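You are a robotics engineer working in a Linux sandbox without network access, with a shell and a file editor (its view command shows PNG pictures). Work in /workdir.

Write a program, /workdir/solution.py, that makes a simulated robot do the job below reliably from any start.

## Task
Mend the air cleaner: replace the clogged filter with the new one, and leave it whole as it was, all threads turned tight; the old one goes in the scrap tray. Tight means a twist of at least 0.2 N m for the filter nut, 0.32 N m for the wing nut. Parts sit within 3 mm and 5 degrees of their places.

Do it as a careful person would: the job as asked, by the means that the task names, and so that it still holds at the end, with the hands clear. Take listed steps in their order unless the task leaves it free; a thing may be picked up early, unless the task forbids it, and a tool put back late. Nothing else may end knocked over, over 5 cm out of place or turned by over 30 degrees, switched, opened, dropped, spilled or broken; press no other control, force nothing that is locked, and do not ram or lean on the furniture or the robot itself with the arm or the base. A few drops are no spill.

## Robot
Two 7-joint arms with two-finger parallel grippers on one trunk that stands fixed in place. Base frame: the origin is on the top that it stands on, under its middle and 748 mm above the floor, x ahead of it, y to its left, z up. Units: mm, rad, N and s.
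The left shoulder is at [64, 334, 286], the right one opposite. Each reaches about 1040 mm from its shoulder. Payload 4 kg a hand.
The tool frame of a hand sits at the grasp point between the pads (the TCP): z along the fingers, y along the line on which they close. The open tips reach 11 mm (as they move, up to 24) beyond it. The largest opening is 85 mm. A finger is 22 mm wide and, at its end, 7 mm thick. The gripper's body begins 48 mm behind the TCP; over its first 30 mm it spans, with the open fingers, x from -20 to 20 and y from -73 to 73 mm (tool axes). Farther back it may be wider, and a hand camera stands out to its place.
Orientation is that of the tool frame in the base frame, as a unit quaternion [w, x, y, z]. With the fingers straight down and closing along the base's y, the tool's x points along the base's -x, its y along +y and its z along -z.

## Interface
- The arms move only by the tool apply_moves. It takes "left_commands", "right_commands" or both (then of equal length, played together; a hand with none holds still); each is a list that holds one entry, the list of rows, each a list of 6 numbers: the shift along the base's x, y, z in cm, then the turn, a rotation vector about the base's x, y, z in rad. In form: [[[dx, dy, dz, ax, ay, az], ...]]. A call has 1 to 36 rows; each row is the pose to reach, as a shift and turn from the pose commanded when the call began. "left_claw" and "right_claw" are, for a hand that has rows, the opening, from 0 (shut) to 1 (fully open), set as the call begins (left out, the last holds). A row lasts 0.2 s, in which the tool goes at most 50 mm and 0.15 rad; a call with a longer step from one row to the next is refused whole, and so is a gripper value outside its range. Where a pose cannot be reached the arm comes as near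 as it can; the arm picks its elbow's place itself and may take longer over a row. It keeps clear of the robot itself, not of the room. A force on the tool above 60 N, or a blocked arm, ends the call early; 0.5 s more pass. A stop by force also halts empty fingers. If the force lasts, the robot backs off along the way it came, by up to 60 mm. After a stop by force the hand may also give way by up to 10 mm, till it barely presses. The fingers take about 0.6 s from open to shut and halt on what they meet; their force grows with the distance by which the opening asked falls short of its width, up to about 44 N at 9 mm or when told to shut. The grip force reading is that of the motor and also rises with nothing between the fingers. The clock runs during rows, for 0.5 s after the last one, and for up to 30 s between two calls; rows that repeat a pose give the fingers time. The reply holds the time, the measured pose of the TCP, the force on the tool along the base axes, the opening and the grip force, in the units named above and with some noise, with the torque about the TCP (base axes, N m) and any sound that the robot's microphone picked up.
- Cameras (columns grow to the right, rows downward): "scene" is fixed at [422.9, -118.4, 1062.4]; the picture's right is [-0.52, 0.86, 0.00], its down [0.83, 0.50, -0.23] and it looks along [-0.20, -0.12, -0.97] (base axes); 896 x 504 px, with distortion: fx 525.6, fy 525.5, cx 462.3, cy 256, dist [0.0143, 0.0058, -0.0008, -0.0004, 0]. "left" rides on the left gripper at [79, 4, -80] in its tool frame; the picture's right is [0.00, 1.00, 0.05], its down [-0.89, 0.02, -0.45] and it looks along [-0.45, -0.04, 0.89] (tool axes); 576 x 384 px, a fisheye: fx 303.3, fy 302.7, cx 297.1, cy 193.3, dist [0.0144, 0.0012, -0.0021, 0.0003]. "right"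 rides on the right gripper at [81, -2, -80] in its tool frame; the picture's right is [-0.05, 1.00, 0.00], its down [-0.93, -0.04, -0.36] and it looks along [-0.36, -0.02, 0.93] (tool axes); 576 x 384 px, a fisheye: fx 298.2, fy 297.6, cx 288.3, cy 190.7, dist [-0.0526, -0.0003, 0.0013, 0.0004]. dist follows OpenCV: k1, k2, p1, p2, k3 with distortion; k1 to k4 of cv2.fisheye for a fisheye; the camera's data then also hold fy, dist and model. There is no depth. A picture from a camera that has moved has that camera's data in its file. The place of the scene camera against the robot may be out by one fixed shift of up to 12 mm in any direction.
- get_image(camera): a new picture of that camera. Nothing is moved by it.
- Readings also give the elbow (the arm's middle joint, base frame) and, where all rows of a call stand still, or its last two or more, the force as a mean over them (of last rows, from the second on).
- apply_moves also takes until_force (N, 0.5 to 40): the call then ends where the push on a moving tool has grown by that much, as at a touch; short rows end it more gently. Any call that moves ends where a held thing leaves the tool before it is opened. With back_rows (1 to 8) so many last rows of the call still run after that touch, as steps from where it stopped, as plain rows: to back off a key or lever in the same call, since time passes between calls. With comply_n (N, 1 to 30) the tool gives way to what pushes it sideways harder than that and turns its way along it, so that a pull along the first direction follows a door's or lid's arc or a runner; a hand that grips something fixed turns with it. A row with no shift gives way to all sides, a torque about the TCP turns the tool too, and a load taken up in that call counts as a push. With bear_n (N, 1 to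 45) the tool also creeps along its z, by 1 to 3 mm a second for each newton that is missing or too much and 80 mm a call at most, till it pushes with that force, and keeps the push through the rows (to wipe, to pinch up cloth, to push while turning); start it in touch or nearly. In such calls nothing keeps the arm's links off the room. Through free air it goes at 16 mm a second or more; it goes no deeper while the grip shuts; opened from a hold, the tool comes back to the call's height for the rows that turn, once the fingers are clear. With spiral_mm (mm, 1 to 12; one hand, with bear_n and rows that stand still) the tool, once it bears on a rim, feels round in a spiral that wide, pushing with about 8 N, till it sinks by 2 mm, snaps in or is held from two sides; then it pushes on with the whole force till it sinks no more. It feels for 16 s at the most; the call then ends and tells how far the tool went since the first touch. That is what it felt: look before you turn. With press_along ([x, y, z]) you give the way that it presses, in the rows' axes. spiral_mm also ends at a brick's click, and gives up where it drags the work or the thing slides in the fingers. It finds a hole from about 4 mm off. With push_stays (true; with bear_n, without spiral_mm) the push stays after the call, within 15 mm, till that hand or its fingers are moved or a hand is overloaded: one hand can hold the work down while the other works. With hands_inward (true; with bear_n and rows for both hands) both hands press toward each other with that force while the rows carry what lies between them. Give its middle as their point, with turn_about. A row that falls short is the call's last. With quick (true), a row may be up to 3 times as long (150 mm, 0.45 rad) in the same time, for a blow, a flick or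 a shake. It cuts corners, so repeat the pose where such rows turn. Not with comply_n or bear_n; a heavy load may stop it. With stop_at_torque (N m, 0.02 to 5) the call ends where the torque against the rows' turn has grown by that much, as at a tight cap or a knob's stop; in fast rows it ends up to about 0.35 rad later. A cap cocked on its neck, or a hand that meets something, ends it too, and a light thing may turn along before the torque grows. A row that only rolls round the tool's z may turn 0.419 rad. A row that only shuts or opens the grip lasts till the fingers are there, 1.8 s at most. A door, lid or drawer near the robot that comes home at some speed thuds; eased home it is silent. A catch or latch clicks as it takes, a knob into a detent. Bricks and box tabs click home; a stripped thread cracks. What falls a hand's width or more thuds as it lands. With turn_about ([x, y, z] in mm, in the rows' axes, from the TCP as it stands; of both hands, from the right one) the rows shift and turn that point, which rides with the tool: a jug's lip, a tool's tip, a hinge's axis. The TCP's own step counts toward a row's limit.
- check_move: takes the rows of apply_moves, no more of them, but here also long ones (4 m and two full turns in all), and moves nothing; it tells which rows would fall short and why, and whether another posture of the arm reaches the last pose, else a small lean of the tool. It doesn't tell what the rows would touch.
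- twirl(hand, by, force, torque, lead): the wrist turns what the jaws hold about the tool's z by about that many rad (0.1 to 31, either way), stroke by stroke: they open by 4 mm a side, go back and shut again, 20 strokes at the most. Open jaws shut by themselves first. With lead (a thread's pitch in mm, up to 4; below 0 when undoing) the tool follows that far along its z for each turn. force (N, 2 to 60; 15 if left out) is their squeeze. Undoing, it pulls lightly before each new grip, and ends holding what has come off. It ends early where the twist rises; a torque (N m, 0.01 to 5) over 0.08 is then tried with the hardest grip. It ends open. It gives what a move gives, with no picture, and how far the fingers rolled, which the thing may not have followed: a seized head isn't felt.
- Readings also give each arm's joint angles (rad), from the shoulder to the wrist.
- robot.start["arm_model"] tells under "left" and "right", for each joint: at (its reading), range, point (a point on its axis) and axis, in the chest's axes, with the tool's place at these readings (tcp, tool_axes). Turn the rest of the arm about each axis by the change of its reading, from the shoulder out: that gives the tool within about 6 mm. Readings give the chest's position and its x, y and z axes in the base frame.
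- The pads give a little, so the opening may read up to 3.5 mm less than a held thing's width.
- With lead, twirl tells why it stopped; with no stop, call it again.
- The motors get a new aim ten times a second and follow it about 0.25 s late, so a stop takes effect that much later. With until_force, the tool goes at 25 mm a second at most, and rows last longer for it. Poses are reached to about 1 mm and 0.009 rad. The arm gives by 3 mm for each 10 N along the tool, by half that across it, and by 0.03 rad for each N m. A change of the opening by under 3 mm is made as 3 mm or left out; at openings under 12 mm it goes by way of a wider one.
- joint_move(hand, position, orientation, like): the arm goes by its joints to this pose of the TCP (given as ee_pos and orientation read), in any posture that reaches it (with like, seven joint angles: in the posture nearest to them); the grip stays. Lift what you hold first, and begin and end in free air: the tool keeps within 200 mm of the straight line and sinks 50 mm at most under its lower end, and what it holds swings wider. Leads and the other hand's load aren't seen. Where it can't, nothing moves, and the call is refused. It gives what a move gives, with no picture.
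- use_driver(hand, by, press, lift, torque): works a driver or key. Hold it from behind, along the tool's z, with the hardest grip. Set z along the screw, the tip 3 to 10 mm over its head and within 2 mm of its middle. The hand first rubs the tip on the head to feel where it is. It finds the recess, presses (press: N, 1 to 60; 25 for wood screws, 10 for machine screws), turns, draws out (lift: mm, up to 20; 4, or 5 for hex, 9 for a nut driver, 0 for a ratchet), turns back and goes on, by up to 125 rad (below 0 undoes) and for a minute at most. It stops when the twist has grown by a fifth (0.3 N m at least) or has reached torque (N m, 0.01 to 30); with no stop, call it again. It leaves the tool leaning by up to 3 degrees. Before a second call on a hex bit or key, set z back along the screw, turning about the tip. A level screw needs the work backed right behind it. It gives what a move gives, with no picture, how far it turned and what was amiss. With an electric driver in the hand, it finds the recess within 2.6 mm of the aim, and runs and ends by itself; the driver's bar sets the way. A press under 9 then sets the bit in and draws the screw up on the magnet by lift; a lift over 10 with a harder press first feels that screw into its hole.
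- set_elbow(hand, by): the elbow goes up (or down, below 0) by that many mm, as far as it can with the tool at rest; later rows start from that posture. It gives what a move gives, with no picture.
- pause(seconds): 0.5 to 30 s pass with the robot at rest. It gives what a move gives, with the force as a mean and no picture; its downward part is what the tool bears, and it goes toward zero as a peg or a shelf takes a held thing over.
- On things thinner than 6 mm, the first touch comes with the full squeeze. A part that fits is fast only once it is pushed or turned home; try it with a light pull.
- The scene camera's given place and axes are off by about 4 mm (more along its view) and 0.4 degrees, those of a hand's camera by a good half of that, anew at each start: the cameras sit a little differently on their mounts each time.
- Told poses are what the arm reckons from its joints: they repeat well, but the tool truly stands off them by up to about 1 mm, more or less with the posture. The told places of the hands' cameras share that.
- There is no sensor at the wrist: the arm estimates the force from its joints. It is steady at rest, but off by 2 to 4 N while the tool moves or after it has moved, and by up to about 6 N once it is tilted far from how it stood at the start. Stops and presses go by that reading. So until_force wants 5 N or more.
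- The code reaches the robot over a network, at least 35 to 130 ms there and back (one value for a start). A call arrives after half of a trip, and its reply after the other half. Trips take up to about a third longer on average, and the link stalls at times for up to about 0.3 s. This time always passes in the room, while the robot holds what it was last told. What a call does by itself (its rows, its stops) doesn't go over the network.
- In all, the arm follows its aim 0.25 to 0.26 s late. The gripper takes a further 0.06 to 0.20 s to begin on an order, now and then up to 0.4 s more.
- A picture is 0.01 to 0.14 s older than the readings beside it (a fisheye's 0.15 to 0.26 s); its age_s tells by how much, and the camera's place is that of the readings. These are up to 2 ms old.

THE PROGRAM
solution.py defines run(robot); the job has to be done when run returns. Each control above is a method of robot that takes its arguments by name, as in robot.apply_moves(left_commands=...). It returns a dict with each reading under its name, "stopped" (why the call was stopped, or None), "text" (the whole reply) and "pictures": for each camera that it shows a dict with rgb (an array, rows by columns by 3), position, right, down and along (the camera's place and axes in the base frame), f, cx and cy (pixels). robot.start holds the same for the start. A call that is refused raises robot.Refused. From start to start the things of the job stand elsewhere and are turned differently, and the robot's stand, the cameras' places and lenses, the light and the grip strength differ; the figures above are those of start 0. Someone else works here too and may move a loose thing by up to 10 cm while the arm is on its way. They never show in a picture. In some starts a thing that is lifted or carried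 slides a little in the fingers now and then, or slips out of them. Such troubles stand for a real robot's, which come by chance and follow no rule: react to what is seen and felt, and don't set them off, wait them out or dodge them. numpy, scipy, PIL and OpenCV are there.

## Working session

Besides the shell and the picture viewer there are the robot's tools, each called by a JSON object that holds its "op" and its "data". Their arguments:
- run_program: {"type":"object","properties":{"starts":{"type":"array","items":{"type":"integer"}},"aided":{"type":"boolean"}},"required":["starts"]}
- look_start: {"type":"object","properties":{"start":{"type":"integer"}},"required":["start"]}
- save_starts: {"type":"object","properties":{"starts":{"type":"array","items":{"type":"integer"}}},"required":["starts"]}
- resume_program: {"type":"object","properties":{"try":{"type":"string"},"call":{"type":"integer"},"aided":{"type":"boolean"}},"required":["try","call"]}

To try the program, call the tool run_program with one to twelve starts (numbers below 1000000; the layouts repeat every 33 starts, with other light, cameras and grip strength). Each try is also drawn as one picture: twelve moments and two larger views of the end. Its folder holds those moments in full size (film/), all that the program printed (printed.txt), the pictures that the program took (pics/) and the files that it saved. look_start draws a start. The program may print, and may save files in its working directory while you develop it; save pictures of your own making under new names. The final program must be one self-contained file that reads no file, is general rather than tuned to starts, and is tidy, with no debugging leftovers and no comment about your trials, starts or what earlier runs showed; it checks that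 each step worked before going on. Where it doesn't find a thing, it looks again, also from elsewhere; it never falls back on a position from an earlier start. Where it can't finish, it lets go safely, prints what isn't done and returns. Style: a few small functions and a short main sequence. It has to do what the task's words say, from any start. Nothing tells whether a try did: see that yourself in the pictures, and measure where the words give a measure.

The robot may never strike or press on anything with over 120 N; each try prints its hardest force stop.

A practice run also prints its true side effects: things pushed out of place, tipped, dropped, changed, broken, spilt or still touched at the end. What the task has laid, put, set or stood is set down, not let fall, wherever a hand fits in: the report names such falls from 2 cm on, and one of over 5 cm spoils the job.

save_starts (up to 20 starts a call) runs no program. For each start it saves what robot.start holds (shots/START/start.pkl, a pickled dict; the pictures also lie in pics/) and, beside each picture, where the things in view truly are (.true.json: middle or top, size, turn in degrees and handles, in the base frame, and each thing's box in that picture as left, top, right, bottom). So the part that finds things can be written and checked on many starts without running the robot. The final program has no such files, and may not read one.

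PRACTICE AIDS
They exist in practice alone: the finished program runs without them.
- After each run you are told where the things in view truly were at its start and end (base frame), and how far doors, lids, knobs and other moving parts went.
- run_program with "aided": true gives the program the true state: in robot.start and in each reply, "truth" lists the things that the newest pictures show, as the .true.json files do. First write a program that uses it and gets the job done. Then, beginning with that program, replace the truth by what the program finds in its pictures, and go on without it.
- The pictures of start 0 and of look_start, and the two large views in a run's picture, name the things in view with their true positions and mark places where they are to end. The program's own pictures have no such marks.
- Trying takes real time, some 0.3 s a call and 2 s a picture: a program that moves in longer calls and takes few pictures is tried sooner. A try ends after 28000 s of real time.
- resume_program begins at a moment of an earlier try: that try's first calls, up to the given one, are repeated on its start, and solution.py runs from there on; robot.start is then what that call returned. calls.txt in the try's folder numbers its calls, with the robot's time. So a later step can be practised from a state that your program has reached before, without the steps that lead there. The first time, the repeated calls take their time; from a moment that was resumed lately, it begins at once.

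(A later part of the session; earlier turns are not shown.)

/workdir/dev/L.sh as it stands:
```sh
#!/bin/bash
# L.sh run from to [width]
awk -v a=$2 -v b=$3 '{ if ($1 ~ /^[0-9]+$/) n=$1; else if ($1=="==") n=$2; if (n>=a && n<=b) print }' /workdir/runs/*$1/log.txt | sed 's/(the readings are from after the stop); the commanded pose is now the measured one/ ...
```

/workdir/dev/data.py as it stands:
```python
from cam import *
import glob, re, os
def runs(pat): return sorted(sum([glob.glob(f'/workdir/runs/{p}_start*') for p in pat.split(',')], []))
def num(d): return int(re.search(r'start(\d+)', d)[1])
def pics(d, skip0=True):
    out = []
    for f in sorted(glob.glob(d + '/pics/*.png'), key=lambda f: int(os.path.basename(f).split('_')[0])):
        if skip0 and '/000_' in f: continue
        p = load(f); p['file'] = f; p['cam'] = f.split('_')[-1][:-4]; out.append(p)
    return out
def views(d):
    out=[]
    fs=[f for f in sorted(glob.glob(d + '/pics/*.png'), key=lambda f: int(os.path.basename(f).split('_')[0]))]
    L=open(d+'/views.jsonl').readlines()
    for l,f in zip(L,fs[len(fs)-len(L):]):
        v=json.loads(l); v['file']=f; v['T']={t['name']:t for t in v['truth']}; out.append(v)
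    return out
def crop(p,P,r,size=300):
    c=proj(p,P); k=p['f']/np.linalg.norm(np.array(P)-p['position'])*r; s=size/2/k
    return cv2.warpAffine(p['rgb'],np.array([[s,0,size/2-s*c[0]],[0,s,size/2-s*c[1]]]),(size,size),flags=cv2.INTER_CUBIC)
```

```bash
cd /workdir && dev/L.sh 026_start192 255 285 330; echo ------; dev/L.sh 026_start195 335 450 200 | awk '!/check/ || c++<4'
```

```text
255 512 r put_on/pick/align p=270.0 -118.8 106.2 y=0.59 F=0 0 0 Tz=0.07 w=81.2
256 515 r put_on/pick/touch p=270.0 -118.7 62.0 y=0.59 F=-0 0 1 Tz=-0.03 w=81.2
257 517 r put_on/pick/grasp p=270.1 -118.8 62.2 y=0.59 F=0 0 2 Tz=-0.09 w=54.0
259 524 r put_on/lower_onto_stud/travel p=71.7 173.2 225.6 y=-0.35 F=-0 -1 0 Tz=-0.10 w=54.0 q=1.2 0.6 -0.6 1.4 0.3 1.2 -2.2
260 524 r put_on/lower_onto_stud/align p=72.2 172.9 225.9 y=-0.35 F=-1 -0 -0 Tz=-0.20 w=54.0
261 525 r put_on/lower_onto_stud/align p=72.2 172.9 225.6 y=-0.36 F=-1 -0 -1 Tz=-0.10 w=54.0
262 532 r put_on/lower_onto_stud/touch p=72.2 172.4 109.0 y=-0.35 F=-0 -0 0 Tz=0.01 w=54.0 TOUCH
263 533 r put_on/release p=72.2 172.4 109.0 y=-0.35 F=-0 0 -0 Tz=0.01 w=79.9
264 534 r put_on/release p=72.2 172.0 154.3 y=-0.35 F=-0 0 0 Tz=-0.18 w=79.9
265 536 r put_on/align p=71.8 172.5 154.0 y=-0.35 F=-1 -0 1 Tz=-0.07 w=14.0
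266 536 r put_on/align p=71.8 172.6 154.2 y=-0.35 F=-1 0 1 Tz=0.04 w=14.0
267 537 r put_on/feel_top p=71.7 172.9 143.5 y=-0.35 F=-1 0 -0 Tz=0.04 w=14.0
268 539 r put_on/feel_top/touch p=71.9 173.1 129.2 y=-0.35 F=-1 -0 1 Tz=0.06 w=14.0 TOUCH
269 540 r put_on/feel_top p=71.2 172.4 159.0 y=-0.35 F=-1 -0 -1 Tz=-0.22 w=14.0
== 269 put_on filter nut bench=-0.3 scale=0.974 stud=71.7 172.6 -1.90 1.20
271 542 r pick/approach/travel p=114.3 204.4 207.2 y=0.16 F=-1 1 0 Tz=-0.05 w=85.1 q=1.1 0.7 -0.7 1.3 0.4 1.3 -1.6 stopped in row 8 (left hand): the arm was blocked (arm near the other arm); the commanded pose is now the measured one
!! put_on: the right arm stopped: stopped in row 8 (left hand): the arm was blocked (arm near the other arm); the commanded pose is now the measured one
272 check approach/ right hand would fall short: row 7.. (row 7: the arm would meet the other arm; short by 4.0 mm and 0.035 rad; another posture of the arm reaches the l
273 check approach/ right hand would fall short: row 4.. (row 4: the arm would meet the other arm; short by 0.0 mm and 0.087 rad; another posture of the arm reaches the l
274 check approach/ right hand would fall short: row 7.. (row 7: the arm would meet the other arm; short by 4.0 mm and 0.0 rad; another posture of the arm reaches the las
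275 check approach/ right hand would fall short: row 4.. (row 4: the arm would meet the other arm; short by 0.0 mm and 0.332 rad; another posture of the arm reaches the l
277 548 r pick/approach/travel p=178.5 254.9 71.5 y=0.97 F=0 -0 1 Tz=-0.18 w=85.1 q=1.0 1.0 -0.7 1.2 0.7 1.1 -0.8
278 549 r approach/look_closely/look p=178.5 254.9 71.3 y=0.97 F=-0 0 1 Tz=-0.17 w=85.1
279 FIT filter nut x1 0.84/1.34 at 179 255 8 yaw=0 tilt=0 0s | err=-1.0 1.0 0.5 yaw=-117.0 tilt=0
280 550 r put_on/pick/align p=178.4 254.8 71.2 y=0.97 F=0 -0 1 Tz=-0.17 w=56.3
281 551 r put_on/pick/align p=178.5 254.9 71.2 y=0.97 F=0 0 1 Tz=-0.17 w=56.3
282 554 r put_on/pick/touch p=179.4 255.4 25.8 y=0.96 F=0 -1 0 Tz=0.09 w=56.3
283 556 r put_on/pick/grasp p=178.5 255.6 25.9 y=0.96 F=0 -1 -0 Tz=0.08 w=25.9
285 560 r put_on/lower_onto_stud/travel p=71.1 172.5 189.3 y=1.19 F=-0 -0 -1 Tz=-0.12 w=25.9 q=1.1 0.7 -0.9 1.5 0.6 1.2 -0.8
------
335 570 r look_round/overlook/travel p=356.6 -450.6 239.6 y=0.01 F=-1 -2 -1 Tz=-0.06 w=85.1 q=1.6 -0.6 1.4 2.0 0.7 1.3 -0.4
336 571 r look_round/overlook/look p=357.2 -450.2 239.4 y=0.01 F=-0 -1 0 Tz=0.08 w=85.1
339 573 r look_round/overlook/travel p=380.1 -325.6 263.5 y=0.00 F=-0 -0 -1 Tz=0.02 w=85.1 q=1.9 -0.5 1.5 1.9 0.5 1.3 -0.6
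340 574 r look_round/overlook/look p=380.0 -326.1 263.3 y=0.01 F=-0 -0 -1 Tz=0.01 w=85.1
== 341 put_on new filter bench=-8.5 scale=0.979 stud=155.2 -66.2 -2.90 0.24
342 check approach/ right hand would fall short: row 20.. (row 20: joint 1 at its end (1 is at the shoulder); short by 26.0 mm and 0.052 rad; another posture of the arm r
343 check approach/ right hand would fall short: row 19.. (row 19: joint 1 at its end (1 is at the shoulder); short by 5.0 mm and 0.0 rad; another posture of the arm reac
344 check approach/ right hand would fall short: row 19.. (row 19: joint 1 at its end (1 is at the shoulder); short by 4.0 mm and 0.0 rad; another posture of the arm reac
345 check approach/ right hand would fall short: row 19.. (row 19: joint 1 at its end (1 is at the shoulder); short by 5.0 mm and 0.017 rad; another posture of the arm re
!! put_on: the right arm has no way to where it has to go
!! put_on: the right arm has no way to where it has to go
373 585 r pick/approach/travel p=76.9 150.9 145.5 y=0.33 l=-0.40 F=-0 -1 1 Tz=0.08 w=85.1 q=2.0 0.6 0.3 1.8 0.3 0.8 -1.6
374 586 r pick/approach/travel p=77.2 150.6 106.2 y=0.34 l=-0.40 F=1 -1 -0 Tz=-0.10 w=85.1 q=1.9 0.6 0.2 1.8 0.5 0.7 -1.8
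375 587 r approach/look_closely/look p=77.2 150.6 106.0 y=0.34 l=-0.40 F=1 -1 0 Tz=-0.09 w=85.1
376 FIT new filter x1 0.84/1.34 at 80 151 21 yaw=0 tilt=0 0s | err=-0.4 0.6 -0.1 yaw=84.0 tilt=0
377 588 r put_on/pick/align p=77.1 150.7 106.0 y=0.34 l=-0.40 F=1 -1 0 Tz=-0.10 w=81.2
378 589 r put_on/pick/align p=73.3 148.8 106.7 y=0.33 l=-0.40 F=-2 0 1 Tz=-0.08 w=81.2
379 592 r put_on/pick/touch p=73.4 147.9 54.5 y=0.33 l=-0.40 F=-1 0 1 Tz=0.11 w=81.2
380 594 r put_on/pick/grasp p=73.1 148.3 54.6 y=0.32 l=-0.40 F=0 1 2 Tz=-0.15 w=53.9
382 597 r stow/set_down/travel p=216.0 105.3 81.9 y=0.73 l=-0.40 F=-0 1 -1 Tz=-0.01 w=0.0 q=1.4 0.5 0.0 2.1 1.0 0.3 -1.6 stopped in row 10 (right hand): the held thing left the tool; the commanded pos
383 598 r stow/set_down/travel p=215.8 105.3 82.0 y=0.73 l=-0.40 F=-1 -0 -1 Tz=-0.13 w=80.3 q=1.4 0.5 0.0 2.1 1.0 0.3 -1.6
!! put_on: the new filter slipped out of the hand
385 601 r look_round/overlook/travel p=255.4 59.6 240.2 y=0.00 F=-1 0 -1 Tz=-0.02 w=80.3 q=0.9 0.4 -0.3 1.6 0.1 1.1 -1.2
386 602 r look_round/overlook/look p=255.7 60.0 240.0 y=0.00 F=-0 -0 -2 Tz=-0.12 w=85.1
389 604 r look_round/overlook/travel p=255.8 150.2 239.4 y=0.00 F=-1 -0 -1 Tz=-0.07 w=85.1 q=1.0 0.6 -0.2 1.3 0.1 1.3 -1.3
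390 604 r look_round/overlook/look p=255.9 149.8 239.6 y=0.00 F=-1 -0 -1 Tz=-0.06 w=85.1
391 FIT new filter x2 0.74/1.12 at 184 127 21 yaw=0 tilt=0 1s | err=-1.0 1.8 -0.1 yaw=126.0 tilt=0
393 611 r pick/approach/travel p=180.9 128.8 98.6 y=2.51 l=0.20 F=0 -2 -1 Tz=0.13 w=85.1 q=1.0 0.8 -0.7 1.6 0.7 1.1 0.5
394 612 r approach/look_closely/look p=181.1 128.7 99.1 y=2.51 l=0.20 F=0 -2 -1 Tz=0.14 w=85.1
395 FIT new filter x1 0.66/0.88 at 184 125 21 yaw=0 tilt=0 0s | err=-0.6 -0.4 -0.1 yaw=126.0 tilt=0
396 613 r put_on/pick/align p=181.1 128.8 99.1 y=2.51 l=0.20 F=0 -2 -1 Tz=0.13 w=81.2
397 614 r put_on/pick/align p=181.6 126.4 98.9 y=2.51 l=0.20 F=-2 -1 -2 Tz=0.16 w=81.2
398 617 r put_on/pick/touch p=181.4 126.4 54.4 y=2.51 l=0.20 F=-2 -1 0 Tz=0.10 w=81.2
399 619 r put_on/pick/grasp p=181.7 126.2 54.4 y=2.51 l=0.20 F=-2 -1 0 Tz=0.16 w=53.2
401 620 r stow/set_down/travel p=162.6 106.9 81.9 y=2.53 l=0.20 F=0 -1 -1 Tz=0.02 w=53.2 q=1.0 0.8 -0.7 1.7 0.8 1.1 0.5
402 623 r stow/set_down/touch p=162.6 106.5 54.4 y=2.53 l=0.20 F=-0 -0 0 Tz=-0.34 w=53.2 TOUCH
403 624 r stow/set_down/release p=162.6 106.5 54.3 y=2.53 l=0.20 F=-0 -0 -0 Tz=-0.33 w=79.6
404 625 r stow/set_down/release p=155.9 111.9 98.7 y=2.53 l=0.20 F=-2 -1 -2 Tz=0.05 w=79.6
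405 626 r set_down/look_closely/look p=155.5 111.9 98.3 y=2.53 l=0.20 F=-2 -1 -2 Tz=-0.01 w=85.1
406 FIT new filter x1 0.67/0.86 at 165 104 21 yaw=0 tilt=0 0s | err=-1.2 -0.8 -0.1 yaw=128.0 tilt=0
408 631 r pick/approach/travel p=163.5 106.6 99.0 y=1.94 l=0.21 F=-2 0 -1 Tz=0.12 w=85.1 q=1.0 0.8 -0.6 1.6 0.6 1.1 0.1
409 632 r approach/look_closely/look p=163.7 106.7 99.4 y=1.94 l=0.20 F=-2 0 -1 Tz=0.12 w=85.1
410 FIT new filter x1 0.76/0.76 at 165 105 21 yaw=0 tilt=0 0s | err=-1.0 -0.2 -0.1 yaw=128.0 tilt=0
411 633 r put_on/pick/align p=163.7 106.7 99.4 y=1.94 l=0.20 F=-2 0 -1 Tz=0.13 w=81.2
412 634 r put_on/pick/align p=164.0 108.0 99.5 y=1.93 l=0.21 F=-3 -1 -1 Tz=0.15 w=81.2
413 637 r put_on/pick/touch p=163.7 108.9 54.2 y=1.93 l=0.21 F=-3 -1 -2 Tz=0.15 w=81.2
414 638 r put_on/pick/grasp p=164.4 108.5 54.2 y=1.93 l=0.20 F=-2 -2 -1 Tz=0.21 w=53.2
416 640 r stow/set_down/travel p=177.4 107.2 81.3 y=2.50 l=0.20 F=-2 -1 -0 Tz=0.05 w=53.2 q=1.0 0.8 -0.7 1.7 0.8 1.1 0.5
417 643 r stow/set_down/touch p=176.5 107.2 54.3 y=2.50 l=0.20 F=-2 -0 0 Tz=0.22 w=53.2 TOUCH
418 644 r stow/set_down/release p=177.5 108.0 53.9 y=2.50 l=0.20 F=-1 0 -1 Tz=0.09 w=79.6
419 645 r stow/set_down/release p=170.3 112.8 98.5 y=2.50 l=0.20 F=-1 0 0 Tz=-0.11 w=79.6
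420 646 r set_down/look_closely/look p=170.3 112.6 98.5 y=2.50 l=0.20 F=-1 1 1 Tz=-0.09 w=85.1
421 FIT new filter x1 0.64/0.83 at 181 106 21 yaw=0 tilt=0 0s | err=-0.5 -0.4 -0.1 yaw=160.0 tilt=0
423 650 r pick/approach/travel p=175.3 109.9 98.8 y=2.50 l=0.40 F=-1 -0 -1 Tz=0.22 w=85.1 q=1.2 0.8 -0.6 1.6 0.8 1.3 0.4
424 651 r approach/look_closely/look p=175.1 110.3 99.0 y=2.50 l=0.40 F=-1 -1 -1 Tz=0.21 w=85.1
425 FIT new filter x1 0.41/0.80 at 207 93 19 yaw=248 tilt=90 0s | err=25.8 -13.4 -2.1 yaw=160.0 tilt=0
427 656 r look_round/overlook/travel p=220.5 61.3 240.5 y=-0.01 F=-1 -0 -3 Tz=0.01 w=85.1 q=1.0 0.3 -0.2 1.7 0.1 1.1 -1.3
428 657 r look_round/overlook/look p=220.5 61.4 240.2 y=-0.00 F=-1 -0 -3 Tz=0.00 w=85.1
431 659 r look_round/overlook/travel p=220.4 151.9 239.5 y=-0.00 F=-1 -1 -1 Tz=0.09 w=85.1 q=1.1 0.5 -0.2 1.4 0.1 1.2 -1.3
432 659 r look_round/overlook/look p=220.1 151.4 239.6 y=-0.00 F=-1 -3 -1 Tz=0.06 w=85.1
433 FIT new filter x2 0.77/1.19 at 180 107 21 yaw=0 tilt=0 1s | err=-0.6 1.1 -0.1 yaw=160.0 tilt=0
435 667 r approach/park/travel p=199.5 -699.8 399.1 y=-1.20 F=-1 -2 -1 Tz=0.09 w=85.1 q=-0.4 0.3 1.1 1.4 -0.2 1.6 0.3
437 675 l pick/approach/travel p=201.1 115.7 200.4 y=-0.25 l=0.39 F=1 0 -1 Tz=-0.10 w=85.1 q=3.0 -0.6 1.8 2.0 0.3 1.2 -1.0
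438 678 l pick/approach/travel p=188.1 106.4 99.9 y=-0.27 l=0.40 F=-1 0 1 Tz=-0.13 w=85.1 q=3.1 -1.1 1.7 2.2 0.8 1.2 -1.6
439 679 l approach/look_closely/look p=188.2 106.3 100.2 y=-0.27 l=0.40 F=-1 0 1 Tz=-0.13 w=85.1
440 FIT new filter x1 0.81/0.94 at 181 106 21 yaw=0 tilt=0 0s | err=-0.2 0.0 -0.1 yaw=160.0 tilt=0
441 680 l put_on/pick/align p=188.1 106.3 100.2 y=-0.27 l=0.40 F=-1 0 1 Tz=-0.12 w=81.2
442 681 l put_on/pick/align p=188.1 106.3 100.2 y=-0.27 l=0.40 F=-1 0 1 Tz=-0.12 w=81.2 q=3.1 -1.1 1.7 2.2 0.8 1.2 -1.6 left hand out of reach, approached as far as the arm can: row 1 (row 1: joint 1 
!! put_on: the left arm stopped: out of reach
443 684 l park/travel/unwind p=187.9 106.5 340.1 y=-0.27 l=0.39 F=-0 -0 -2 Tz=-0.23 w=81.2
444 joint_move {'hand': 'left', 'position': [258.91518984661263, 79.33538891920531, 380.0], 'orientation': [5.5136483084885744e-17, 0.9004471023526769, -0.43496553411123023, -2.663395745443685e-17], '
446 695 l approach/park/travel p=199.4 700.5 400.0 y=1.20 F=1 -1 1 Tz=-0.12 w=81.2 q=-0.4 0.3 1.3 1.4 -0.3 1.7 0.4
448 703 r pick/approach/travel p=261.5 -101.5 199.2 y=-1.20 F=-1 -1 -1 Tz=0.02 w=85.1 q=0.8 0.1 0.0 2.1 -0.0 0.9 -2.0
449 711 r pick/approach/travel p=183.4 115.6 98.6 y=1.29 l=0.61 F=-2 -2 -3 Tz=0.19 w=85.1 q=1.1 1.1 -0.6 1.0 0.4 1.7 -0.3
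450 712 r approach/look_closely/look p=183.3 115.7 99.1 y=1.29 l=0.60 F=-2 -2 -3 Tz=0.18 w=85.1
```

```bash
cd /workdir && dev/L.sh 026_start176 243 325 220 | awk '!/check/ || c++%5==0'; echo ------; dev/L.sh 026_start165 470 505 200
```

```text
243 470 r look_round/overlook/look p=200.0 154.3 251.0 y=0.01 F=0 0 1 Tz=-0.03 w=85.2
== 244 put_on new filter bench=-2.5 scale=1.013 stud=177.9 -137.0 -2.89 0.25
246 477 r approach/park/travel p=199.5 -700.4 400.0 y=-1.20 F=-0 0 0 Tz=0.12 w=85.2 q=-0.4 0.3 1.2 1.4 -0.3 1.6 0.3
247 check approach/ left hand would fall short: row 34.. (row 34: the arm would meet the other arm; short by 72.0 mm and 0.0 rad; no clear posture reaches the last pose f
252 check approach/ left hand would fall short: row 34.. (row 34: the arm would meet the other arm; short by 72.0 mm and 0.0 rad; no clear posture reaches the last pose f
257 check approach/ left hand would fall short: row 34.. (row 34: the arm would meet the other arm; short by 72.0 mm and 0.0 rad; no clear posture reaches the last pose f
!! put_on: the left arm has no way to where it has to go
262 check approach/ left hand would fall short: row 34.. (row 34: the arm would meet the other arm; short by 22.0 mm and 0.0 rad; another posture of the arm reaches the l
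267 check approach/ left hand would fall short: row 34.. (row 34: the arm would meet the other arm; short by 22.0 mm and 0.0 rad; another posture of the arm reaches the l
272 check approach/ left hand would fall short: row 34.. (row 34: the arm would meet the other arm; short by 22.0 mm and 0.0 rad; another posture of the arm reaches the l
!! put_on: the left arm has no way to where it has to go
278 481 l approach/park/travel p=199.6 700.0 400.2 y=1.20 F=-0 -1 1 Tz=-0.08 w=85.2 q=-1.0 0.2 0.3 1.4 -0.1 1.6 0.1
280 489 r pick/approach/travel p=69.0 -195.0 176.7 y=1.32 l=0.60 F=-1 1 2 Tz=0.05 w=85.2 q=1.2 0.3 -0.2 2.2 -0.0 1.2 -0.1
281 490 r approach/look_closely/look p=69.2 -195.2 177.1 y=1.32 l=0.60 F=-1 0 1 Tz=0.04 w=85.2
282 FIT new filter x1 0.79/1.04 at 65 -204 28 yaw=0 tilt=0 0s | err=-0.3 0.6 -0.1 yaw=-152.0 tilt=0
283 491 r put_on/pick/align p=69.2 -195.2 177.1 y=1.32 l=0.60 F=-1 1 1 Tz=0.03 w=85.2
284 492 r put_on/pick/align p=66.7 -194.0 176.7 y=1.34 l=0.59 F=-0 1 1 Tz=0.00 w=85.2
285 498 r put_on/pick/touch p=66.9 -194.7 62.1 y=1.33 l=0.60 F=-1 0 0 Tz=0.07 w=85.2
286 499 r put_on/pick/grasp p=66.9 -195.0 62.0 y=1.33 l=0.60 F=-1 0 0 Tz=0.07 w=0.0
287 501 r pick/grasp/release p=66.9 -195.0 62.0 y=1.33 l=0.60 F=-1 0 0 Tz=0.09 w=56.4
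288 502 r pick/grasp/release p=72.8 -169.7 99.1 y=1.33 l=0.59 F=-2 1 -1 Tz=0.10 w=56.4
!! put_on: the fingers did not get the new filter
290 508 r approach/park/travel p=200.2 -700.0 399.4 y=-1.20 F=-1 0 -1 Tz=-0.06 w=56.4 q=-0.4 0.3 1.1 1.4 -0.3 1.6 0.3
292 516 l pick/approach/travel p=267.7 108.6 210.7 y=-0.09 l=-0.27 F=1 -1 2 Tz=0.02 w=85.2 q=0.1 0.1 -0.9 2.2 0.4 0.8 -1.2
293 522 l pick/approach/travel p=59.9 -199.4 106.6 y=-0.76 l=-0.40 F=2 -1 2 Tz=-0.11 w=85.2 q=1.2 0.8 -0.9 1.8 1.2 1.0 -1.9
294 522 l approach/look_closely/look p=60.1 -199.4 106.9 y=-0.76 l=-0.40 F=2 -1 2 Tz=-0.11 w=85.2
295 FIT new filter x1 0.10/0.54 at 106 -244 26 yaw=33 tilt=90 0s | err=-5.0 7.8 -2.1 yaw=-152.0 tilt=0
296 check overlook/ left hand would fall short: row 12.. (row 12: the arm would meet the other arm; short by 8.0 mm and 0.052 rad; another posture of the arm reaches the 
301 check overlook/ left hand would fall short: row 16.. (row 16: the arm would meet the other arm; short by 5.0 mm and 0.087 rad; another posture of the arm reaches the 
307 526 l look_round/overlook/travel p=200.5 -249.5 251.1 y=-0.01 F=1 -1 -0 Tz=-0.16 w=85.2 q=1.0 0.9 -0.9 0.9 0.7 1.6 -1.7
308 527 l look_round/overlook/look p=200.3 -249.5 251.3 y=-0.00 F=1 -1 -0 Tz=-0.19 w=85.2
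311 528 l look_round/overlook/travel p=200.2 -158.9 251.0 y=-0.00 F=1 -1 0 Tz=-0.06 w=85.2 q=0.8 0.7 -1.0 1.3 0.6 1.4 -1.7
312 529 l look_round/overlook/look p=200.1 -159.0 250.7 y=-0.00 F=1 -1 -0 Tz=-0.08 w=85.2
313 FIT new filter x2 0.86/1.18 at 110 -251 28 yaw=0 tilt=0 2s | err=-1.2 0.8 -0.1 yaw=-152.0 tilt=0
315 534 l pick/approach/travel p=117.0 -249.3 152.9 y=0.31 l=0.40 F=2 -1 0 Tz=-0.10 w=85.2 q=0.8 1.0 -1.0 1.3 0.4 1.1 -2.0
316 535 l approach/look_closely/look p=116.2 -249.4 153.1 y=0.31 l=0.40 F=1 -1 0 Tz=-0.02 w=85.2
317 FIT new filter x1 0.83/1.10 at 111 -252 28 yaw=0 tilt=0 0s | err=-0.2 0.2 -0.1 yaw=-152.0 tilt=0
318 536 l put_on/pick/align p=116.1 -249.4 153.1 y=0.31 l=0.40 F=1 -1 0 Tz=-0.02 w=85.2
319 537 l put_on/pick/align p=117.4 -248.8 153.1 y=0.32 l=0.40 F=1 -2 -1 Tz=-0.08 w=85.2
320 542 l put_on/pick/touch p=117.6 -249.4 62.0 y=0.32 l=0.40 F=1 -2 0 Tz=-0.10 w=85.2
321 544 l put_on/pick/grasp p=117.1 -249.3 62.0 y=0.32 l=0.40 F=2 -1 -1 Tz=-0.13 w=55.2
323 551 l stow/set_down/travel p=304.7 25.4 89.5 y=-0.89 l=0.40 F=-2 -2 0 Tz=-0.21 w=55.2 q=0.3 1.1 -1.2 1.6 0.8 1.5 -0.7
324 553 l stow/set_down/touch p=304.0 24.7 62.2 y=-0.89 l=0.40 F=-1 1 0 Tz=0.04 w=55.2 TOUCH
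325 554 l stow/set_down/release p=304.7 25.0 61.9 y=-0.89 l=0.40 F=-1 1 -0 Tz=0.04 w=81.6
------
470 846 l put_on/lower_onto_stud/align p=83.8 -188.5 187.3 y=1.90 F=-0 -3 -0 Tz=0.09 w=18.4
471 848 l put_on/lower_onto_stud/touch p=83.9 -188.5 170.3 y=1.90 F=0 -2 1 Tz=0.29 w=18.4 TOUCH
472 853 l put_on/start_thread p=83.2 -187.9 170.2 y=-0.80 F=-1 4 5 Tz=0.01 w=18.4
473 854 l put_on/start_thread p=83.2 -187.9 170.2 y=-0.80 F=0 5 4 Tz=0.13 w=18.4
474 854 l put_on/start_thread/load_is_free p=83.2 -187.9 170.2 y=-0.80 F=-1 2 -5 Tz=0.12 w=18.4
475 856 l put_on/screw_down/align p=83.7 -188.8 171.1 y=-0.80 F=-1 -0 -2 Tz=0.04 w=55.9
476 856 l put_on/screw_down/align p=83.3 -187.8 171.8 y=-0.80 F=-2 -1 -1 Tz=0.16 w=55.9
477 860 l put_on/screw_down/regrasp p=83.3 -187.7 167.6 y=1.90 F=0 -1 -2 Tz=0.13 w=55.9
478 861 l screw_down/regrasp/grasp p=83.7 -187.4 167.4 y=1.90 F=1 -0 -2 Tz=0.18 w=17.2
479 865 l put_on/screw_down p=83.9 -188.2 167.1 y=-0.80 F=2 -1 -2 Tz=0.20 w=17.2
480 868 l put_on/screw_down/regrasp p=83.0 -187.1 168.2 y=1.90 F=1 -2 -0 Tz=0.16 w=55.9
481 870 l screw_down/regrasp/grasp p=83.6 -187.7 168.3 y=1.90 F=-0 -2 -0 Tz=0.14 w=41.6
482 871 l regrasp/grasp/release p=83.6 -187.7 168.3 y=1.90 F=-0 -2 -0 Tz=0.11 w=67.6
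483 872 l regrasp/grasp/release p=82.8 -187.3 213.5 y=1.90 F=0 -1 -1 Tz=0.02 w=67.6
!! put_on: the fingers did not get the wing nut
485 877 l put_aside/take_off/travel p=83.8 -187.4 210.2 y=-0.80 F=-1 0 -2 Tz=0.25 w=67.6 q=1.7 0.6 0.2 1.4 -0.1 1.2 -0.6
486 878 l put_aside/take_off/look_at_stud p=83.6 -187.4 210.1 y=-0.80 F=-1 0 -2 Tz=0.24 w=67.6
487 879 l take_off/look_at_stud/look p=83.6 -187.4 210.0 y=-0.80 F=-1 0 -2 Tz=0.26 w=85.1
488 FIT wing nut x1 0.65/0.66 at 82 -187 150 yaw=74 tilt=0 0s | err=-1.2 -0.2 -3.0 yaw=-17.0 tilt=0
489 880 l put_aside/take_off/align p=83.6 -187.4 210.0 y=-0.80 F=-1 0 -2 Tz=0.24 w=56.4
490 882 l put_aside/take_off/align p=83.0 -188.5 209.5 y=-0.27 F=1 -2 -0 Tz=0.17 w=56.4
491 883 l put_on/put_aside/take_off p=82.8 -188.7 194.8 y=-0.27 F=-0 0 -1 Tz=0.24 w=56.4
492 885 l put_aside/take_off/touch p=82.7 -188.3 165.6 y=-0.27 F=-1 1 -1 Tz=0.19 w=56.4
493 886 l put_aside/take_off/grasp p=82.8 -187.8 165.7 y=-0.27 F=-1 4 -1 Tz=0.17 w=18.4
494 889 l put_aside/take_off/unscrew p=84.0 -188.9 165.9 y=1.90 F=5 -2 0 Tz=0.10 w=18.4
495 890 l take_off/unscrew/load_is_free p=84.0 -188.9 165.9 y=1.90 F=2 -6 -7 Tz=0.18 w=18.4
496 894 l take_off/unscrew/regrasp p=83.8 -188.7 165.9 y=-0.80 F=-1 0 0 Tz=0.19 w=55.9
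497 895 l unscrew/regrasp/grasp p=83.6 -188.4 165.8 y=-0.80 F=-1 1 1 Tz=0.12 w=17.7
498 898 l put_aside/take_off/unscrew p=83.7 -186.9 166.3 y=1.91 F=3 5 -1 Tz=0.08 w=17.7
499 899 l take_off/unscrew/load_is_free p=83.8 -186.9 166.3 y=1.90 F=-1 1 -10 Tz=0.07 w=17.7
500 903 l take_off/unscrew/regrasp p=83.8 -188.9 166.6 y=-0.80 F=-1 1 -2 Tz=0.13 w=55.9
501 905 l unscrew/regrasp/grasp p=82.8 -188.4 167.1 y=-0.80 F=-1 1 -0 Tz=0.10 w=17.7
502 907 l put_aside/take_off/unscrew p=83.3 -187.9 167.3 y=1.90 F=-0 3 -1 Tz=0.11 w=17.7
503 908 l take_off/unscrew/load_is_free p=82.6 -188.8 171.2 y=1.90 F=-1 -1 -1 Tz=0.09 w=17.7
504 909 l put_on/put_aside/take_off p=82.6 -188.8 187.8 y=1.89 F=1 -0 -2 Tz=0.03 w=17.7
```

```bash
cd /workdir && cp -r src src_026 && cat dev/plan2.py && cat dev/ed.py
```

```text
# offline: whole job's moves on cached maps, clearance to the true leaflet
from data import *
import sys,types,time
for f in ('1_head','2_arm','3_vision','4_job'): exec(open(f'/workdir/src/{f}.py').read())
M=pickle.load(open('/workdir/dev/maps.pkl','rb'))
def mk(L):
    m=M[L]; job=Job(types.SimpleNamespace(start=start(L),Refused=KeyError)); T=truth(L); job.resize(T['filter cover']['size'][2]/94); job.bench=T['new filter']['foot_top_z'][0]
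    job.bare,job.stud,job.new.pose,job.tray.pose=m['bare'].copy(),m['stud'],m['new'].copy(),m['tray'].copy(); job.new.pose[:3]=T['new filter']['centre']
    x = BENCH_GRID[..., 0]; job.beyond = x - np.maximum.accumulate(np.where(job.bare | (x < job.stud[0] + 90), x, x.min()))
    job.main=min(job.arms,key=lambda a:abs(norm(job.stud-a.foot)-470)); job.main.feel_top=lambda *a:job.bench
    return job
px=lambda xy:((np.array(xy)[...,:2]-BENCH_GRID[0,0])/5*1.15)[...,::-1].astype(np.int32)
def play(self,poses,**k):
    P=np.array([self.aim,*poses]); self.aim=np.array(poses[-1])
    cv2.polylines(im,[px(P)],False,(255,255,0) if self.load else (60,160,255) if self.side=='left' else (0,200,120))
    if self.load: top[0]=max(top[0],P[:,2].max()-self.load.grip-job.stud_tip)
    if LP is not None:
        for p in P:
            q=p[:3]+attitude(*p[3:]).apply(HAND[:,:3]); c=(cdist(q,LP).min(1)-HAND[:,3]).min()
            if c<clear[0]: clear[:]=c,p.round(1),sys._getframe(2).f_code.co_name+'/'+sys._getframe(3).f_code.co_name
Arm.play=play; Arm.unwind=lambda s:None
Arm.count_reachable=lambda s,P:next((i for i,p in enumerate(P) if not 235<norm(drawn_back(p,TOOL_LENGTH)[:3]-[*s.foot,286])<725),len(P))
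def set_down(job,arm,pose,landing):
    go(job,arm,pose); arm.play([pose,drawn_back(pose,45)]); arm.load.pose=landing; draw(arm.load,pose); arm.load=None
def grab(job,part,hold):
    a=hold.arm; a.play([hold.pose]); a.load=part; a.hold=hold; part.on_stud=False; a.cargo=attitude(*hold.pose[3:]).inv().apply(part.points()-hold.pose[:3]); a.reply=dict(a.reply); a.reply[a.side+'_grip_width']=part.width(part.pose); return a
def take_off(job,part):
    go(job,job.main,job.at_stud(job.cruise,0))
    part.pose=np.r_[job.stud,job.bench+part.seat+part.height/2,np.pi/2,0,0]; a=grab(job,part,Hold(0,job.main,job.at_stud(job.seated(part),0),0)); a.to_height(job.stud_tip + part.grip + 12); return a
def pick(job,part,wish):
    if part.on_stud: return take_off(job,part)
    h=best_hold(job,part,part.pose,wish); draw(part,h.pose); out.append(f'{part.name[:3]}:{h.arm.side[0]}{h.pose[4]:.1f}/{h.merit:.0f}'); go(job,h.arm,h.pose,hover=45); return grab(job,part,h)
COL={'wing nut':(255,0,255),'filter cover':(255,0,0),'filter nut':(255,255,0),'clogged filter':(120,70,30),'new filter':(255,130,0),'scrap tray':(0,0,200)}
def draw(part,pose): cv2.circle(im,tuple(px(pose).tolist()),int(part.radius/5*1.15),COL[part.name],-1)
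Arm.look=lambda s:None; find_tray=lambda *a:True
if __name__=='__main__':
  ims=[];lab=[]
  for L in (map(int,sys.argv[1:]) if sys.argv[1:] else sorted(M)):
    t0=time.time(); job=mk(L); m=job.main; out=[]; clear=[999]; top=[0]; l=truth(L).get('leaflet'); LP=None
    im=cv2.resize(np.dstack([job.bare*90]*3).astype(np.uint8),None,fx=1.15,fy=1.15)
    if l:
        a=np.radians(l['yaw']); u,v=heading(a)*l['size'][0]/2,heading(a+np.pi/2)*l['size'][1]/2; c=np.array(l['centre'][:2]); h=l['size'][2]
        LP=np.array([[*c+s*u-v+t*v*1.45,job.bench+t*h] for s in np.linspace(-1,1,40) for t in np.linspace(0,1,30)]+[[*c+s*u+v-t*v*.55,job.bench+t*h] for s in np.linspace(-1,1,40) for t in np.linspace(0,1,10)])
        cv2.polylines(im,[px([c+u+v,c+u-v,c-u-v,c-u+v])],True,(255,0,0))
    job.arms[0].aim=np.array([200,700,400,1.2,0]); job.arms[0].parked=True; job.arms[1].aim=np.array([300,-130,400,0,0.])
    draw(job.tray,job.tray.pose); draw(job.cover,job.stud)
    def back(job,part):
        fetch(job,part,(m,0)); go(job,m,job.at_stud(job.seated(part),0)); m.load=None; part.on_stud=True
    ok=all(attempt(job,*s) for s in [(feel_bench,)]+[(put_aside,p) for p in job.parts[:3]]+[(scrap,job.old)]+[(back,p) for p in (job.new,job.nut,job.cover,job.wing_nut)])
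    print(L,ok,m.side[0],*out,'| high',round(top[0]),'clear',round(clear[0]),*(clear[1:] if clear[0]<40 else []),f'{time.time()-t0:.0f}s')
    ims.append(im[::-1,::-1].copy()); lab.append(f'L{L}')
  sheet(ims,4,labels=lab)
def sub(f,*pairs):
    p=f'/workdir/src/{f}.py'; s=open(p).read()
    for a,b in zip(pairs[::2],pairs[1::2]):
        assert s.count(a)==1,(s.count(a),a); s=s.replace(a,b)
    open(p,'w').write(s)
```

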